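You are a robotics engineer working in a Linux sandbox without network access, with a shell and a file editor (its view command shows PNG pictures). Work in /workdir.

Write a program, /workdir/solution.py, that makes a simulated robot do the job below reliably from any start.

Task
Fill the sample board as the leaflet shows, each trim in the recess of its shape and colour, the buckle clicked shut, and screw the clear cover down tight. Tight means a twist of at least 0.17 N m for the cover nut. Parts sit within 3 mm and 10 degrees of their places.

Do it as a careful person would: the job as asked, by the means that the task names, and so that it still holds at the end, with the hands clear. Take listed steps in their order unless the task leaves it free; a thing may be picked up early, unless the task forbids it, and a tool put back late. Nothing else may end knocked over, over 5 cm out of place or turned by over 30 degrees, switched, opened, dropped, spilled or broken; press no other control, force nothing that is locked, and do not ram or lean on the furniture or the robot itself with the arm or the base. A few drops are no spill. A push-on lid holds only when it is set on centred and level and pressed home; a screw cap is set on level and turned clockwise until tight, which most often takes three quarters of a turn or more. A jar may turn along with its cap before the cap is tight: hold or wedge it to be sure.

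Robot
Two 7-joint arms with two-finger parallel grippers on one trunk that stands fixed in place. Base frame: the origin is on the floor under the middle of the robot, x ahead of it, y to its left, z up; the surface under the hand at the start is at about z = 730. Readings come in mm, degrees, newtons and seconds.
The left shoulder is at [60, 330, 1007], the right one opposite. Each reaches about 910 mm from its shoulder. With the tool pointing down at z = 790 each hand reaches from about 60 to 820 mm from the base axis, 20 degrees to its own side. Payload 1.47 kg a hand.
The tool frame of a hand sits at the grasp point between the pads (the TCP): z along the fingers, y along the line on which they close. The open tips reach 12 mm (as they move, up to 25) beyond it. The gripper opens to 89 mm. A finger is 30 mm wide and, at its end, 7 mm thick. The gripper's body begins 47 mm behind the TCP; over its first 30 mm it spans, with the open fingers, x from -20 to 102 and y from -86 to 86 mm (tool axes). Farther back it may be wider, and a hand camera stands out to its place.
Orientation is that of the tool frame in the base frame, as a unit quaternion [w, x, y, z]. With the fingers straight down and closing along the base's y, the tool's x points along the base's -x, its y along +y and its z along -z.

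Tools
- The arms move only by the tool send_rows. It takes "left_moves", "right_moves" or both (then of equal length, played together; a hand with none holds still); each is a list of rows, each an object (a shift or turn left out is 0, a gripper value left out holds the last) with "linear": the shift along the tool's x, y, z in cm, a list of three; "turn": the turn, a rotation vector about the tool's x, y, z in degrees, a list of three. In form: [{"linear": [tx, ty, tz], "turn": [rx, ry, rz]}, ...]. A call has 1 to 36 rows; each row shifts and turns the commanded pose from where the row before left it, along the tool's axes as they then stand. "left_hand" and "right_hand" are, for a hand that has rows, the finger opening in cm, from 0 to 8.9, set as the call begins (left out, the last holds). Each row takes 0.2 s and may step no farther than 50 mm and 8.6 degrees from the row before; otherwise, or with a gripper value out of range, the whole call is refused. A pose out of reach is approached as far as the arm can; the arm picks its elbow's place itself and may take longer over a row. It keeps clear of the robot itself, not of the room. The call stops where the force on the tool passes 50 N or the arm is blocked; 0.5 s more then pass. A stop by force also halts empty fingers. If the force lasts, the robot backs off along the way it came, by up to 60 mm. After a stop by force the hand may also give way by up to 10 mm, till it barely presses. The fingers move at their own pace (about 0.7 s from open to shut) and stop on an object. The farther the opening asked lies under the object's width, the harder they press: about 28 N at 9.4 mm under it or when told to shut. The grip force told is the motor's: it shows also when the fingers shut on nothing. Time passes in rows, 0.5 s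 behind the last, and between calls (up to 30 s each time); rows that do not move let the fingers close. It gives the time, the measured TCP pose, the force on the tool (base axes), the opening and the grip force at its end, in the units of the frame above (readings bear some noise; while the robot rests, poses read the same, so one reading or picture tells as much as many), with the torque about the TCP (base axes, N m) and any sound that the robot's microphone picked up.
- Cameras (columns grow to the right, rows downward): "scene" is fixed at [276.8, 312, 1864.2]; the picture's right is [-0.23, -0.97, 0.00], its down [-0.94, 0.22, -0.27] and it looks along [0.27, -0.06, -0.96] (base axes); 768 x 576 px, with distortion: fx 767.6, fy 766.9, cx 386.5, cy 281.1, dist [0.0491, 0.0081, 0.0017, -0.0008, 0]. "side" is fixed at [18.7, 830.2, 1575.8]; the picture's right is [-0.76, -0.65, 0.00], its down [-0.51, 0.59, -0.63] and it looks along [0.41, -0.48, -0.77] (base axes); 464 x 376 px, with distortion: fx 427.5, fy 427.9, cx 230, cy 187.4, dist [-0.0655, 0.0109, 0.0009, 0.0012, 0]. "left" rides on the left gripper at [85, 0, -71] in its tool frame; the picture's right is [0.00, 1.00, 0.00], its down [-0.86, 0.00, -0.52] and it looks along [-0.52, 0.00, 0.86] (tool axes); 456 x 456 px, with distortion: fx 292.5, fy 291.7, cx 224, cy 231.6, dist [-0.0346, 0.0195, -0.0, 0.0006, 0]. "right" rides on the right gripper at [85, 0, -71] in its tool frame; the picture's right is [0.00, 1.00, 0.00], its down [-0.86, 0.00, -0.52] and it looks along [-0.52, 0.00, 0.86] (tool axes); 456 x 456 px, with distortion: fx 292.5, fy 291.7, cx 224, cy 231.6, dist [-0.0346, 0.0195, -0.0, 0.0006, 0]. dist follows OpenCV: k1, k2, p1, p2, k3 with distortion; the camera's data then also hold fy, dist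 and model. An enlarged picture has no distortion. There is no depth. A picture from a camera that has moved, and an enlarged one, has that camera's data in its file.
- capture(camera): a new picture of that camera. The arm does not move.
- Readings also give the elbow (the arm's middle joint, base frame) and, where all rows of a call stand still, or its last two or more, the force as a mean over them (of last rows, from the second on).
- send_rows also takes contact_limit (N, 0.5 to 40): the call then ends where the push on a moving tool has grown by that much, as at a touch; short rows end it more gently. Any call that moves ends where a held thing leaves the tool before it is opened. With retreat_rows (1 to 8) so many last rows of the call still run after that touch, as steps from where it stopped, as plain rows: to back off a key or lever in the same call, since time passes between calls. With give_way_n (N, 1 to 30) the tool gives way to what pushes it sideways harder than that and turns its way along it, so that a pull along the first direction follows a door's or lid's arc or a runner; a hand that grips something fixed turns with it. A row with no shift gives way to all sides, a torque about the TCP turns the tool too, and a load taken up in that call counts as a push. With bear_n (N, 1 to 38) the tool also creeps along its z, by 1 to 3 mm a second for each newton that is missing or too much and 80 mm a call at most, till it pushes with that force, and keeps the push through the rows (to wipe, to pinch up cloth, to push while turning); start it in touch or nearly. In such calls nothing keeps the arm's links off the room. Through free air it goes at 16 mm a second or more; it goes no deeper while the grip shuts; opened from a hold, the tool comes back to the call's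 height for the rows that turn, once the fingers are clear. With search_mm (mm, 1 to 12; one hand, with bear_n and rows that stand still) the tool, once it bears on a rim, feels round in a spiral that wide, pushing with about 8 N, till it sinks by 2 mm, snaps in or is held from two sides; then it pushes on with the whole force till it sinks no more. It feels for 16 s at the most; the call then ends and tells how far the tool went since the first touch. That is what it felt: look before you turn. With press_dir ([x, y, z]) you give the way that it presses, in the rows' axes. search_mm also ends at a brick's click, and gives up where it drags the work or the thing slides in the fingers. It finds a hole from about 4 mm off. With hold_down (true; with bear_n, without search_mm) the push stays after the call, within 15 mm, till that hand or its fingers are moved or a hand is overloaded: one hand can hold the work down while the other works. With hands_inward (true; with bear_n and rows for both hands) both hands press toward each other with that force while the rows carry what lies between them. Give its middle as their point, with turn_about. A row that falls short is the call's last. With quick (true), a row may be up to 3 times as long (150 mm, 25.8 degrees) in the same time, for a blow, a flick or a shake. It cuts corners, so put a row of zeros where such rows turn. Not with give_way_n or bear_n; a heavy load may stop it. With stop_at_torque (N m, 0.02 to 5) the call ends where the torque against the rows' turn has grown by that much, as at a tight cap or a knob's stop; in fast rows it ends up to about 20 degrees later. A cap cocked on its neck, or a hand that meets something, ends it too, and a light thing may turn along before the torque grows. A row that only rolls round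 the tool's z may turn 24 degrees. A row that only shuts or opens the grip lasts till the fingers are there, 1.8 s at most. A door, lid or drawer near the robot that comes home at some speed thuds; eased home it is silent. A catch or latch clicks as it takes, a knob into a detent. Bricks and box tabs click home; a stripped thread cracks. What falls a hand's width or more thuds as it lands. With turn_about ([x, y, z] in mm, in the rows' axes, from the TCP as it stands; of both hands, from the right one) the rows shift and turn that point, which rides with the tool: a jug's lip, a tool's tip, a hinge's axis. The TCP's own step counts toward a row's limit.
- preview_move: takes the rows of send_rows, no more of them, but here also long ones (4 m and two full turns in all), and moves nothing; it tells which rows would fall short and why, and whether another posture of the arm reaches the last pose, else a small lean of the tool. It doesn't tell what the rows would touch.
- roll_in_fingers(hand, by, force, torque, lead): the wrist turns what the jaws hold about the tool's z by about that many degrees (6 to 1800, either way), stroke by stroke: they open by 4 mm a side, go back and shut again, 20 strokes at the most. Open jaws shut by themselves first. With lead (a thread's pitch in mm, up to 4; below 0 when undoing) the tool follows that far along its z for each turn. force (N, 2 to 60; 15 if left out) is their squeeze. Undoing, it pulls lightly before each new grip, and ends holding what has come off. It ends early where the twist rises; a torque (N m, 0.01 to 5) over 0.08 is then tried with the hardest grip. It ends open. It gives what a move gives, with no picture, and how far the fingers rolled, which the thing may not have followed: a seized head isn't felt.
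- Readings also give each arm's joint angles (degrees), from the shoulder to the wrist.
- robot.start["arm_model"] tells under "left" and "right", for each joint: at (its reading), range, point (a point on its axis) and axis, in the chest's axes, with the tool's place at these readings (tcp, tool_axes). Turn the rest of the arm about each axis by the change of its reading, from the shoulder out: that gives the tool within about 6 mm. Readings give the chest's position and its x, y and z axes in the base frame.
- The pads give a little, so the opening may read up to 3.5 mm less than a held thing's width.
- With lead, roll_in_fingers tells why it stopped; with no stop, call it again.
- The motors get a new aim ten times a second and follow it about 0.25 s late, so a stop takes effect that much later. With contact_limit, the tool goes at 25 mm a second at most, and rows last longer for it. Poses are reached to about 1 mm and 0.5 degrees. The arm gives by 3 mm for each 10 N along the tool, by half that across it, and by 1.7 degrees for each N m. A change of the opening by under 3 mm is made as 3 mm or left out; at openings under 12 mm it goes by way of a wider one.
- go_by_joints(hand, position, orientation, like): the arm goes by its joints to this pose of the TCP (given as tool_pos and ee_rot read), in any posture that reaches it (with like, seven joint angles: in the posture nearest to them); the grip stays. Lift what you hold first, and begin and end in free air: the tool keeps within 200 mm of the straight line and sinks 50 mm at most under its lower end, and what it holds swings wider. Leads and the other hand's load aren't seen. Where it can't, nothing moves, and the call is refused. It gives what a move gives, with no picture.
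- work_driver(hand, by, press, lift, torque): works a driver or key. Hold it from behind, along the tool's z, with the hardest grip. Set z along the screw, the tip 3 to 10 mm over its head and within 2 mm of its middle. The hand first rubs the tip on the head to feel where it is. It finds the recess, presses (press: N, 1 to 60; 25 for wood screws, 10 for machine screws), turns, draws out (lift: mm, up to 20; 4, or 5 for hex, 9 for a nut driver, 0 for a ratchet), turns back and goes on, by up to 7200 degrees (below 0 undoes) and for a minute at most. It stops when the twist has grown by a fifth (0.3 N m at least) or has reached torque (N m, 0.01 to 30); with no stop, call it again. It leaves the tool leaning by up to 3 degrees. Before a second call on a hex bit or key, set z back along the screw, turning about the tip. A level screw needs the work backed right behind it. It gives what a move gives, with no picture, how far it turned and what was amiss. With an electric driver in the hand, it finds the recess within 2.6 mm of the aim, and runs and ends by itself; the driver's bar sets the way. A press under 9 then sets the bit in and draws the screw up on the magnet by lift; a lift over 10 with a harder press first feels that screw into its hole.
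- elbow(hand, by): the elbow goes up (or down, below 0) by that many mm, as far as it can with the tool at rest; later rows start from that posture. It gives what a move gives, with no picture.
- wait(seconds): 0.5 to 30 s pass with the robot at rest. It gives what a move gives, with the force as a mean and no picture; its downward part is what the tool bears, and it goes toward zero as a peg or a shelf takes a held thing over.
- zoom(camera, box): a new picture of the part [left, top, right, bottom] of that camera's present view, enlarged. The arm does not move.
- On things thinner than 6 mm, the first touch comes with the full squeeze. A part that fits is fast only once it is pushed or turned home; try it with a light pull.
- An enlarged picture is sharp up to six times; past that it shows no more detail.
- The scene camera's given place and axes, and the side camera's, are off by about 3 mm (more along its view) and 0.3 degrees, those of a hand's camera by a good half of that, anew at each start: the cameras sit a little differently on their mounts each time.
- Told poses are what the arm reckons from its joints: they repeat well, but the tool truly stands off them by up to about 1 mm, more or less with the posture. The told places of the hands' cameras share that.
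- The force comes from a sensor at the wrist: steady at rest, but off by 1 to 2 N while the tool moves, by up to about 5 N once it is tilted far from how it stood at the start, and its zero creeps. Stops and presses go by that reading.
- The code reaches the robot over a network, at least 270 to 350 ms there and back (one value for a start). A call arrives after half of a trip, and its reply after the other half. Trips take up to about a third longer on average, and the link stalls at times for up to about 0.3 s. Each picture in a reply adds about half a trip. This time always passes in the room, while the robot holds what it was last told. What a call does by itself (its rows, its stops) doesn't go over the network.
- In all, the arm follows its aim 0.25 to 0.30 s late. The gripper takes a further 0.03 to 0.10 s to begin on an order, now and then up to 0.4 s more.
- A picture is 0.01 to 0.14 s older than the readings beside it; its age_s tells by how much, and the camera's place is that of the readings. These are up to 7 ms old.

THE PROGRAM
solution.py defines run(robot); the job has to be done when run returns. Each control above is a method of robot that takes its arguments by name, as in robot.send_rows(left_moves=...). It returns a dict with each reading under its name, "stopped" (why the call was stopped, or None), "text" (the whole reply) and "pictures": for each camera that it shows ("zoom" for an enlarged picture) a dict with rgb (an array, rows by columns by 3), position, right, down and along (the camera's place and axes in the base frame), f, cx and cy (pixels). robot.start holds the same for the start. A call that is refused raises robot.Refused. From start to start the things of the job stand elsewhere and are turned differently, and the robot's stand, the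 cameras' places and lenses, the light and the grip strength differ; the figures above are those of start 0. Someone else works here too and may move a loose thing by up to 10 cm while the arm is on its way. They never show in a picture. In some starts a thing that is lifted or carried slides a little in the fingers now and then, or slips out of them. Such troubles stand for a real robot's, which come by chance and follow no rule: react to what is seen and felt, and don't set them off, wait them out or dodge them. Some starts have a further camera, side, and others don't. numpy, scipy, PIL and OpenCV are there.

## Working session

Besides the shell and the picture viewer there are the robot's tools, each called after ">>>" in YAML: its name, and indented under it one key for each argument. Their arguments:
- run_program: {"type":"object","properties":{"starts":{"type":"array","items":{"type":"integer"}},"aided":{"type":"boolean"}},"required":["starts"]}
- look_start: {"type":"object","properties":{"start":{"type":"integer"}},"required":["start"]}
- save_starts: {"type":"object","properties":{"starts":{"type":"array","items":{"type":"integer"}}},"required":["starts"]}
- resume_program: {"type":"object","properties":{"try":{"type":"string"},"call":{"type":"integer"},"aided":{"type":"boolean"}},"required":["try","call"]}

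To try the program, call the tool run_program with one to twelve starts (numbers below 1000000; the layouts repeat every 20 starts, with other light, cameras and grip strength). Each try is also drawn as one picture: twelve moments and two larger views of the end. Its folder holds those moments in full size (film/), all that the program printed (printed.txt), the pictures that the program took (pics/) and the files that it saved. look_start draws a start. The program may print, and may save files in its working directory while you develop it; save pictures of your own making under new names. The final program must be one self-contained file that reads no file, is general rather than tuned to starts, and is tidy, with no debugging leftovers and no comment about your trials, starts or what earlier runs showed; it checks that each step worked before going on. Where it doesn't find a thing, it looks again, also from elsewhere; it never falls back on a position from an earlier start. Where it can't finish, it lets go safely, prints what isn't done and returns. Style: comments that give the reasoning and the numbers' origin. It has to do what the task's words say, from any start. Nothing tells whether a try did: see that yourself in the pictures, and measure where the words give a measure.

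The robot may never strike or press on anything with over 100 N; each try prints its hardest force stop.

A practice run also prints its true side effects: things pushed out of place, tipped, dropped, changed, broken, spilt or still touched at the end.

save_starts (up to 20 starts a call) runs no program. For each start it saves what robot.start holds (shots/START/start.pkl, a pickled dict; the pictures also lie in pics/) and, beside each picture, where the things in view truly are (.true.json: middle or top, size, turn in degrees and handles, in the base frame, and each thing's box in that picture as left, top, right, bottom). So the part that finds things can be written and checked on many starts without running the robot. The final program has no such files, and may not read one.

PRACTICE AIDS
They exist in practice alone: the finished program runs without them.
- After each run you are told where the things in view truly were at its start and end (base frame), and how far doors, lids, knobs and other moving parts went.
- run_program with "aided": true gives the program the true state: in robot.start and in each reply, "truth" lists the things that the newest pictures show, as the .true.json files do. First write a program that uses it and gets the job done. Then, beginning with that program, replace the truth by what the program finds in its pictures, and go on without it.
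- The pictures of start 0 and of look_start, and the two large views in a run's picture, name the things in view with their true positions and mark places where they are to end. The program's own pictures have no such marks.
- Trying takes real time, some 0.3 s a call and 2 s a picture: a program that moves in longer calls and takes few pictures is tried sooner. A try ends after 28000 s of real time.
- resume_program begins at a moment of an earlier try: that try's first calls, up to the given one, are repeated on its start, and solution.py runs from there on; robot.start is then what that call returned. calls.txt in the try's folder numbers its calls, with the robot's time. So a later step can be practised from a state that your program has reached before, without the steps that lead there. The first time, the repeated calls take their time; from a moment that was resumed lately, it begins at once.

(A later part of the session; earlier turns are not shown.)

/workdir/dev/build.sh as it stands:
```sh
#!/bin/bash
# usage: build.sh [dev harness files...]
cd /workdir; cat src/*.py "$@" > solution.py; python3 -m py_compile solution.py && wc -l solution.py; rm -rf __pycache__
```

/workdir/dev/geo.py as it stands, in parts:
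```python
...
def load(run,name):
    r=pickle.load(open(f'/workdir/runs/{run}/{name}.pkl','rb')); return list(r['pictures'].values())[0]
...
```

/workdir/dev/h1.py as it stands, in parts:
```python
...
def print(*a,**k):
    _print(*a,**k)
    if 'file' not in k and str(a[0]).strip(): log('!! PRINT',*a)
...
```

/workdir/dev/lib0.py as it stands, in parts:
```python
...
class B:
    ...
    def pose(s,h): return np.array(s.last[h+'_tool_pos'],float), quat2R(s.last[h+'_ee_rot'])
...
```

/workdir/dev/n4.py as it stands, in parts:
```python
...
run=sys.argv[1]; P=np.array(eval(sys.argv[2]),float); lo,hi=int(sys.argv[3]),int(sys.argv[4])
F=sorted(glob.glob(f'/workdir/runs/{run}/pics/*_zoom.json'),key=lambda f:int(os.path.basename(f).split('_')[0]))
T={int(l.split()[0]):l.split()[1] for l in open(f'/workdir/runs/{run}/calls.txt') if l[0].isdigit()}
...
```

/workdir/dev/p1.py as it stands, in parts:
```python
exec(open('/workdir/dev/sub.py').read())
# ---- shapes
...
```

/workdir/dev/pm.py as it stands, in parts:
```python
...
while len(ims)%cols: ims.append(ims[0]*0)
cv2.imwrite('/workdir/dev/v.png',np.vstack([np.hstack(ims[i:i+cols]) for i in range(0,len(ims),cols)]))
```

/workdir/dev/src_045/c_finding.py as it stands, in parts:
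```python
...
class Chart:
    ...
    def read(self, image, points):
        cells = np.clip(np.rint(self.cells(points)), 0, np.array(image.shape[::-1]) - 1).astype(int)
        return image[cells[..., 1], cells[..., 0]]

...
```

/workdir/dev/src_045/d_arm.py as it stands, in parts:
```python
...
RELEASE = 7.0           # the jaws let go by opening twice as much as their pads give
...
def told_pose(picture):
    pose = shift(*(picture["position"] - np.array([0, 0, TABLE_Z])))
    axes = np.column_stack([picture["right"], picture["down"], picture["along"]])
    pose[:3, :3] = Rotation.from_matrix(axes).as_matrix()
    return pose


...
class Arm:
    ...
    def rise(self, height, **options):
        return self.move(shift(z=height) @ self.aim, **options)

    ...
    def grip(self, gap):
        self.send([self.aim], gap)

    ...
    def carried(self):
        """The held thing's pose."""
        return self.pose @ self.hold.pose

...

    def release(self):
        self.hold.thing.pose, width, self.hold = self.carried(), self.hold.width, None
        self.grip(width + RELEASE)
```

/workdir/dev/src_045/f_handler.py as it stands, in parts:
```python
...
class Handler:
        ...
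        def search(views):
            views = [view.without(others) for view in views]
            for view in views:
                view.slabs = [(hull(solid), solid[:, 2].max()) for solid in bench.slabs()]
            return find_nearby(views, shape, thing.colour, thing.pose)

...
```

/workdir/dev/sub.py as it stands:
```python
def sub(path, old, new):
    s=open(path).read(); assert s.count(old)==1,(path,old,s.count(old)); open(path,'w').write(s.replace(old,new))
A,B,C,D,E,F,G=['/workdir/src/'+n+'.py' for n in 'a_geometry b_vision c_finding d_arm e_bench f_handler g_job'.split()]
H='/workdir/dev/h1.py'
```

```bash
cd /workdir && python3 - <<'E'
import glob,re,numpy as np,collections
R=collections.defaultdict(list)
for f in [f for r in ('032','033','038','044') for f in glob.glob(f'runs/{r}_start*/log.txt')]:
    L=open(f).read().splitlines()
    for i,l in enumerate(L):
        if '  lower ' in l and i+2<len(L) and '  track' in L[i+1] and ('SEATED' in L[i+2] or 'seated' in L[i+2]):
            F=float(l.split('F [')[1].strip(' ]').split()[2])
            tr=np.array(L[i+1].split('[')[1].split(']')[0].split(),float)
            kind=re.search(r'(lock|ring|ladder|socket|toggle)',L[i+2])[1]
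            n=1
            while '  lower ' in L[i-n]: n+=1
            R[kind].append((F,np.hypot(*tr[:2]),n,f.split('/')[1],l.split()[0]))
for k,v in R.items():
    F=np.array([x[0] for x in v]); T=np.array([x[1] for x in v]); N=np.array([x[2] for x in v])
    print(k,len(v),'F pct',np.percentile(F,[10,50,75,90,99]).round(1),'>1.8:',(F>1.8).sum(),'track pct',np.percentile(T,[50,90,99,100]).round(1),'nudged',(N>1).sum(),[x for x in v if x[1]>1.6])
E
grep -h "check .*False" runs/0{32,33,38,44}_start*/log.txt | cut -c1-140
```

```text
lock 240 F pct [-0.1  0.3  0.6  1.   2.4] >1.8: 15 track pct [0.3 0.6 0.8 0.9] nudged 25 []
ring 145 F pct [-0.1  0.4  0.7  0.9  1.3] >1.8: 0 track pct [0.4 0.7 0.9 1. ] nudged 38 []
ladder 141 F pct [-0.3  0.3  0.7  1.   2.8] >1.8: 9 track pct [0.4 0.6 0.8 1.1] nudged 10 []
socket 45 F pct [-0.3  0.3  0.6  0.8  1. ] >1.8: 0 track pct [0.4 0.9 1.2 1.3] nudged 21 []
toggle 147 F pct [-0.2  0.2  0.5  1.   2.8] >1.8: 8 track pct [0.4 0.8 1.3 1.4] nudged 15 []
  15    13 recheck lost [] board False
  15    13 recheck lost [] board False
  15    12 recheck lost [] board False
  79   151 recheck lost ['blue rope lock'] board False
  15    13 recheck lost [] board False
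 406   823   check [ 0.37 -0.18  1.87] yaw 0.9 tilt 7.9 0.71 False
  15    12 recheck lost [] board False
 500  1070   check [-0.62 -0.21  2.77] yaw 0.1 tilt 6.8 0.69 False
 500  1070   check [0.26 1.63 0.37] yaw 1.9 tilt 4.6 0.66 False
  15    12 recheck lost [] board False
  15    13 recheck lost [] board False
  15    12 recheck lost [] board False
 515  1112   check [0.34 0.59 0.06] yaw 1.7 tilt 3.4 0.7 False
  15    12 recheck lost [] board False
  15    12 recheck lost [] board False
  15    13 recheck lost [] board False
 667  1417   check [-0.81  0.24 -0.89] yaw 0.1 tilt 14.0 0.68 False
  15    12 recheck lost [] board False
 451   933   check [0.78 0.15 0.32] yaw 0.4 tilt 4.0 0.7 False
 451   933   check [0.79 0.08 1.35] yaw 0.2 tilt 1.1 0.8 False
 451   933   check [ 0.   -0.35  0.69] yaw -0.0 tilt 2.9 0.69 False
  15    13 recheck lost [] board False
 442   937   check [1.44 0.29 1.42] yaw -2.6 tilt 2.3 0.71 False
  15    14 recheck lost [] board False
  15    14 recheck lost [] board False
  15    13 recheck lost [] board False
  15    13 recheck lost [] board False
 549  1187   check [0.52 0.76 0.19] yaw 1.4 tilt 3.3 0.68 False
  15    14 recheck lost [] board False
  15    13 recheck lost [] board False
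  15    14 recheck lost [] board False
  15    12 recheck lost [] board False
 463   986   check [0.26 0.01 4.38] yaw 0.0 tilt 4.5 0.72 False
 463   986   check [0.56 1.17 0.38] yaw 1.1 tilt 3.6 0.72 False
  15    13 recheck lost [] board False
  48    79 recheck lost [] board False
 426   890 recheck lost [] board False
 566  1200   check [0.49 0.61 0.4 ] yaw 1.1 tilt 3.1 0.72 False
  15    14 recheck lost [] board False
 517  1098   check [0.17 0.08 0.98] yaw -2.0 tilt 2.0 0.67 False
  15    13 recheck lost [] board False
  15    12 recheck lost [] board False
  48    67 recheck lost [] board False
  78   131 recheck lost ['yellow rope lock', 'white rope lock', '38 mm strap ring', '25 mm strap ring', '20 mm strap ring', '38 mm ladder bu
 109   199 recheck lost ['yellow rope lock', 'white rope lock', '38 mm strap ring', '25 mm strap ring', '20 mm strap ring', '38 mm ladder bu
 139   266 recheck lost ['yellow rope lock', 'white rope lock', '38 mm strap ring', '25 mm strap ring', '20 mm strap ring', '38 mm ladder bu
 171   330 recheck lost ['yellow rope lock', 'white rope lock', '38 mm strap ring', '25 mm strap ring', '20 mm strap ring', '38 mm ladder bu
 203   396 recheck lost ['yellow rope lock', 'white rope lock', '38 mm strap ring', '25 mm strap ring', '20 mm strap ring', '38 mm ladder bu
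 343   687 recheck lost ['white rope lock', '38 mm strap ring', '25 mm strap ring', '20 mm strap ring', '38 mm ladder buckle', 'buckle socke
 373   749 recheck lost ['white rope lock', '38 mm strap ring', '25 mm strap ring', '20 mm strap ring', '38 mm ladder buckle', 'orange toggl
 479   957 recheck lost ['38 mm strap ring', '25 mm strap ring', '20 mm strap ring', '38 mm ladder buckle', '25 mm ladder buckle', '20 mm la
 509  1030 recheck lost ['38 mm strap ring', '25 mm strap ring', '20 mm strap ring', '38 mm ladder buckle', 'orange toggle', 'buckle plug', 
 540  1092 recheck lost ['38 mm strap ring', '25 mm strap ring', '20 mm strap ring', '38 mm ladder buckle', 'orange toggle', 'buckle plug', 
 572  1155 recheck lost ['38 mm strap ring', '25 mm strap ring', '20 mm strap ring', '38 mm ladder buckle', 'orange toggle', 'buckle plug', 
 603  1229 recheck lost ['38 mm strap ring', '25 mm strap ring', '20 mm strap ring', '38 mm ladder buckle', '20 mm ladder buckle', 'orange t
 633  1310 recheck lost ['38 mm strap ring', '25 mm strap ring', '20 mm strap ring', '38 mm ladder buckle', 'orange toggle', 'buckle plug', 
 663  1371 recheck lost ['38 mm strap ring', '25 mm strap ring', '20 mm strap ring', '38 mm ladder buckle', 'orange toggle', 'buckle plug', 
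 688  1414 recheck lost ['38 mm strap ring', '25 mm strap ring', '20 mm strap ring', '38 mm ladder buckle', 'orange toggle', 'buckle plug', 
 718  1472 recheck lost ['38 mm strap ring', '25 mm strap ring', '20 mm strap ring', '38 mm ladder buckle', 'orange toggle', 'buckle plug', 
 748  1549 recheck lost ['38 mm strap ring', '25 mm strap ring', '20 mm strap ring', '38 mm ladder buckle', 'orange toggle', 'buckle plug', 
 773  1594 recheck lost ['38 mm strap ring', '25 mm strap ring', '20 mm strap ring', '38 mm ladder buckle', 'orange toggle', 'buckle plug', 
 791  1594 recheck lost ['38 mm strap ring', '25 mm strap ring', '20 mm strap ring', '38 mm ladder buckle', 'orange toggle', 'buckle plug', 
 889  1800 recheck lost ['orange toggle', 'buckle plug', 'cover'] board False
 920  1856 recheck lost ['orange toggle', 'buckle plug', 'cover'] board False
 950  1908 recheck lost ['25 mm ladder buckle', '20 mm ladder buckle', 'orange toggle', 'buckle plug', 'cover'] board False
 981  1966 recheck lost ['orange toggle', 'buckle plug', 'cover'] board False
1011  2023 recheck lost ['orange toggle', 'buckle plug', 'cover'] board False
1041  2074 recheck lost ['orange toggle', 'buckle plug', 'cover'] board False
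1071  2128 recheck lost ['orange toggle', 'buckle plug', 'cover'] board False
1103  2182 recheck lost ['orange toggle', 'buckle plug', 'cover'] board False
1134  2233 recheck lost ['orange toggle', 'buckle plug', 'cover'] board False
1164  2287 recheck lost ['orange toggle', 'buckle plug', 'cover'] board False
1193  2336 recheck lost ['orange toggle', 'buckle plug', 'cover'] board False
1222  2386 recheck lost ['orange toggle', 'buckle plug', 'cover'] board False
1251  2439 recheck lost ['orange toggle', 'buckle plug', 'cover'] board False
1280  2488 recheck lost ['orange toggle', 'buckle plug', 'cover'] board False
1311  2547 recheck lost ['orange toggle', 'buckle plug', 'cover'] board False
1342  2604 recheck lost ['orange toggle', 'buckle plug', 'cover'] board False
1372  2657 recheck lost ['orange toggle', 'buckle plug', 'cover'] board False
1402  2712 recheck lost ['orange toggle', 'buckle plug', 'cover'] board False
1431  2765 recheck lost ['orange toggle', 'buckle plug', 'cover'] board False
1460  2819 recheck lost ['orange toggle', 'buckle plug', 'cover'] board False
1489  2877 recheck lost ['orange toggle', 'buckle plug', 'cover'] board False
1519  2930 recheck lost ['orange toggle', 'buckle plug', 'cover'] board False
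1550  2981 recheck lost ['orange toggle', 'buckle plug', 'cover'] board False
1590  3054 recheck lost ['white rope lock', 'pink toggle', 'orange toggle', 'buckle plug', 'far cover nut', 'cover'] board False
1620  3105 recheck lost ['orange toggle', 'buckle plug', 'cover'] board False
1651  3162 recheck lost ['orange toggle', 'buckle plug', 'cover'] board False
1681  3221 recheck lost ['orange toggle', 'buckle plug', 'cover'] board False
1712  3279 recheck lost ['orange toggle', 'buckle plug', 'cover'] board False
1743  3330 recheck lost ['orange toggle', 'buckle plug', 'cover'] board False
1768  3367 recheck lost ['orange toggle', 'buckle plug', 'cover'] board False
1807  3428 recheck lost ['white rope lock', 'pink toggle', 'orange toggle', 'buckle plug', 'far cover nut', 'cover'] board False
1837  3478 recheck lost ['orange toggle', 'buckle plug', 'cover'] board False
1862  3515 recheck lost ['orange toggle', 'buckle plug', 'cover'] board False
1887  3550 recheck lost ['orange toggle', 'buckle plug', 'cover'] board False
1912  3586 recheck lost ['orange toggle', 'buckle plug', 'cover'] board False
1937  3621 recheck lost ['orange toggle', 'buckle plug', 'cover'] board False
1962  3657 recheck lost ['orange toggle', 'buckle plug', 'cover'] board False
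1988  3696 recheck lost ['orange toggle', 'buckle plug', 'cover'] board False
2082  3914 recheck lost ['white rope lock', 'orange toggle', 'buckle plug', 'cover'] board False
2155  4054 recheck lost ['white rope lock', 'orange toggle', 'buckle plug', 'cover'] board False
2181  4096 recheck lost ['white rope lock', 'orange toggle', 'buckle plug', 'cover'] board False
  15    11 recheck lost [] board False
 495  1028   check [ 0.18 -0.16  4.63] yaw 0.4 tilt 4.4 0.69 False
  15    12 recheck lost [] board False
 518  1099   check [0.16 0.39 4.15] yaw 0.2 tilt 1.9 0.71 False
 518  1099   check [0.38 1.41 0.28] yaw 0.8 tilt 4.9 0.62 False
  15    12 recheck lost [] board False
 452   938   check [-0.    0.37  0.4 ] yaw 0.8 tilt 3.2 0.7 False
  15    12 recheck lost [] board False
  15    12 recheck lost [] board False
 498  1010   check [ 0.65 -0.28  1.71] yaw -0.1 tilt 1.7 0.66 False
  15    11 recheck lost [] board False
 449   884   check [-0.36  0.26  2.68] yaw -0.5 tilt 7.7 0.7 False
  15    12 recheck lost [] board False
  15    11 recheck lost [] board False
  15    12 recheck lost [] board False
 304   639 recheck lost ['38 mm strap ring'] board False
  15    12 recheck lost [] board False
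  15    12 recheck lost [] board False
 590  1280   check [-0.25  0.43  1.09] yaw 0.1 tilt 1.1 0.71 False
  17    16 recheck lost [] board False
 406   842   check [-0.16 -0.33  3.31] yaw 0.0 tilt 5.3 0.65 False
 406   842   check [0.5  1.31 0.66] yaw 0.7 tilt 4.0 0.67 False
  17    16 recheck lost [] board False
  17    17 recheck lost [] board False
  50    70 recheck lost [] board False
 432   874 recheck lost [] board False
 483   972   check [-0.54  0.01  2.49] yaw 0.0 tilt 8.8 0.74 False
 518  1019 recheck lost [] board False
  15    11 recheck lost [] board False
  15    11 recheck lost [] board False
  15    11 recheck lost [] board False
 472   936   check [-0.15  0.15  3.69] yaw -0.1 tilt 4.2 0.68 False
  15    11 recheck lost [] board False
 557  1168   check [-0.68  0.24  2.58] yaw 0.4 tilt 7.3 0.67 False
  15    12 recheck lost [] board False
 441   865   check [0.92 0.3  1.38] yaw 0.8 tilt 0.8 0.72 False
  15    11 recheck lost [] board False
  15    12 recheck lost [] board False
  15    11 recheck lost [] board False
  17    16 recheck lost [] board False
```

```bash
cd /workdir && cat > solution.py <<'E'
def run(robot):
    r=robot.send_rows(left_moves=[{"linear":[0,0,-0.16]}],left_hand=4.99)
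    print([l for l in r['text'].splitlines() if l.startswith(('left_tool','left_wrist','left_finger','heard'))])
    robot.wait(seconds=2)
E
```

```text
(no output)
```

>>> resume_program:
  try: "045_start135"
  call: 392

```text
start 135: the program ran to its end; ended at 809 s after 2 calls; force stops 0; side effects: none; picture: runs/049_start135/film.png
truly, at the start (base frame, mm): sample rope lock middle [322.0, 101.0, 736.0], turned -75.0 degrees; sample rope lock middle [443.0, -285.0, 736.0], turned 173.0 degrees; sample rope lock middle [804.0, -116.0, 736.0], turned 84.0 degrees; sample rope lock middle [367.0, 207.0, 736.0], turned 65.0 degrees; sample rope lock middle [336.0, -69.0, 736.0], turned 164.0 degrees; narrow ladder buckle middle [495.0, -100.0, 753.0], turned -90.0 degrees; medium ladder buckle middle [495.0, -160.0, 753.0], turned -90.0 degrees; wide ladder buckle middle [495.0, -25.0, 753.0], turned -90.0 degrees; narrow strap ring middle [560.0, -15.0, 752.0], turned -90.0 degrees; medium strap ring middle [560.0, -160.0, 752.0], turned -90.0 degrees; wide strap ring middle [560.0, -85.0, 752.0], turned -90.0 degrees; barrel toggle middle [665.0, -41.0, 743.0], turned -117.0 degrees; barrel toggle middle [461.0, -290.0, 754.0], turned -78.0 degrees; barrel toggle middle [355.0, 103.0, 743.0], turned 153.0 degrees; buckle socket middle [379.0, -188.0, 737.0], turned 18.0 degrees; board cover middle [455.0, 555.0, 743.0], turned -110.0 degrees
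truly, at the end (base frame, mm): sample rope lock middle [591.0, 319.0, 748.0], turned -90.0 degrees; sample rope lock middle [590.0, 269.0, 748.0], turned -91.0 degrees; sample rope lock middle [588.0, 219.0, 748.0], turned -90.0 degrees; sample rope lock middle [588.0, 169.0, 748.0], turned -91.0 degrees; sample rope lock middle [587.0, 119.0, 748.0], turned -91.0 degrees; narrow ladder buckle middle [495.0, -100.0, 753.0], turned -90.0 degrees; medium ladder buckle middle [495.0, -160.0, 753.0], turned -90.0 degrees; wide ladder buckle middle [528.0, 253.0, 746.0], turned -91.0 degrees; narrow strap ring middle [527.0, 198.0, 745.0], turned -91.0 degrees; medium strap ring middle [527.0, 158.0, 745.0], turned -91.0 degrees; wide strap ring middle [526.0, 109.0, 745.0], turned -91.0 degrees; barrel toggle middle [665.0, -41.0, 743.0], turned -117.0 degrees; barrel toggle middle [396.0, -105.0, 743.0], turned 48.0 degrees; barrel toggle middle [355.0, 103.0, 743.0], turned 153.0 degrees; buckle socket middle [379.0, -188.0, 737.0], turned 18.0 degrees; board cover middle [455.0, 555.0, 743.0], turned -110.0 degrees
['left_tool_pos: [528.4, 252.4, 769.0]', 'left_wrist_force: [0.2, -0.1, 0.2]', 'left_finger_gap: 49.9']
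```

```bash
cd /workdir && dev/build.sh && cmp solution.py runs/045_start135/solution.py && echo restored
```

```text
2440 solution.py
restored
```

```bash
cd /workdir && python3 - <<'E'
exec(open('dev/sub.py').read())
sub(D,'''    def release(self):
        self.hold.thing.pose, width, self.hold = self.carried(), self.hold.width, None
        self.grip(width + RELEASE)
''','''    def release(self):
        """Let go and stop pressing, since tips that open while they bear on the board shake it."""
        self.hold.thing.pose, width, self.hold = self.carried(), self.hold.width, None
        self.rise(max(self.pose[2, 3] - self.aim[2, 3], 0), gap=width + RELEASE)
''')
E
dev/build.sh; awk 'length>100' solution.py
cat > dev/ends.py <<'E'
import glob,json,os,sys,cv2
import numpy as np
def g(im): return (255*(im/255.)**.6).astype(np.uint8)
cells=[]
for d in sorted(glob.glob(f'/workdir/runs/{sys.argv[1]}_start*')):
    F=sorted(glob.glob(d+'/pics/*_zoom.json'),key=lambda f:int(os.path.basename(f).split('_')[0]))
    J=[json.load(open(f)) for f in F]
    def spot(j,z):
        r=np.array(j['along'])+(228-j['cx'])/j['f']*np.array(j['right'])+(228-j['cy'])/j['f']*np.array(j['down'])
        return (np.array(j['position'])+r*(z-j['position'][2])/r[2])[:2]
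    near=spot(J[-1],780); mid=near+(96,-137); far=near+(192,-274)
    kf=max(k for k,j in enumerate(J) if j['position'][2]<950 and j['f']>1100 and np.linalg.norm(spot(j,780)-far)<25)
    kb=max(k for k,j in enumerate(J) if 860<j['position'][2]<910 and np.linalg.norm(spot(j,748)-(mid+(-58,-50)))<22)
    row=[cv2.resize(g(cv2.imread(F[k][:-4]+'png')),(200,200),interpolation=cv2.INTER_AREA) for k in (kb,kf,len(J)-1)]
    f=cv2.imread(sorted(glob.glob(d+'/film/*.png'))[-1]); h,w=f.shape[:2]
    row.append(cv2.resize(g(f[int(.12*h):int(.72*h),int(.25*w):int(.25*w)+int(.6*h)]),(200,200),interpolation=cv2.INTER_AREA))
    row=np.hstack(row); cv2.putText(row,d.split('start')[1],(4,18),0,.6,(0,255,255),2); cells.append(row)
cv2.imwrite('/workdir/dev/v.png',np.vstack([np.hstack(cells[i:i+2]) for i in range(0,len(cells),2)]))
E
python3 dev/ends.py 045 && echo made
```

```text
2441 solution.py
made
```

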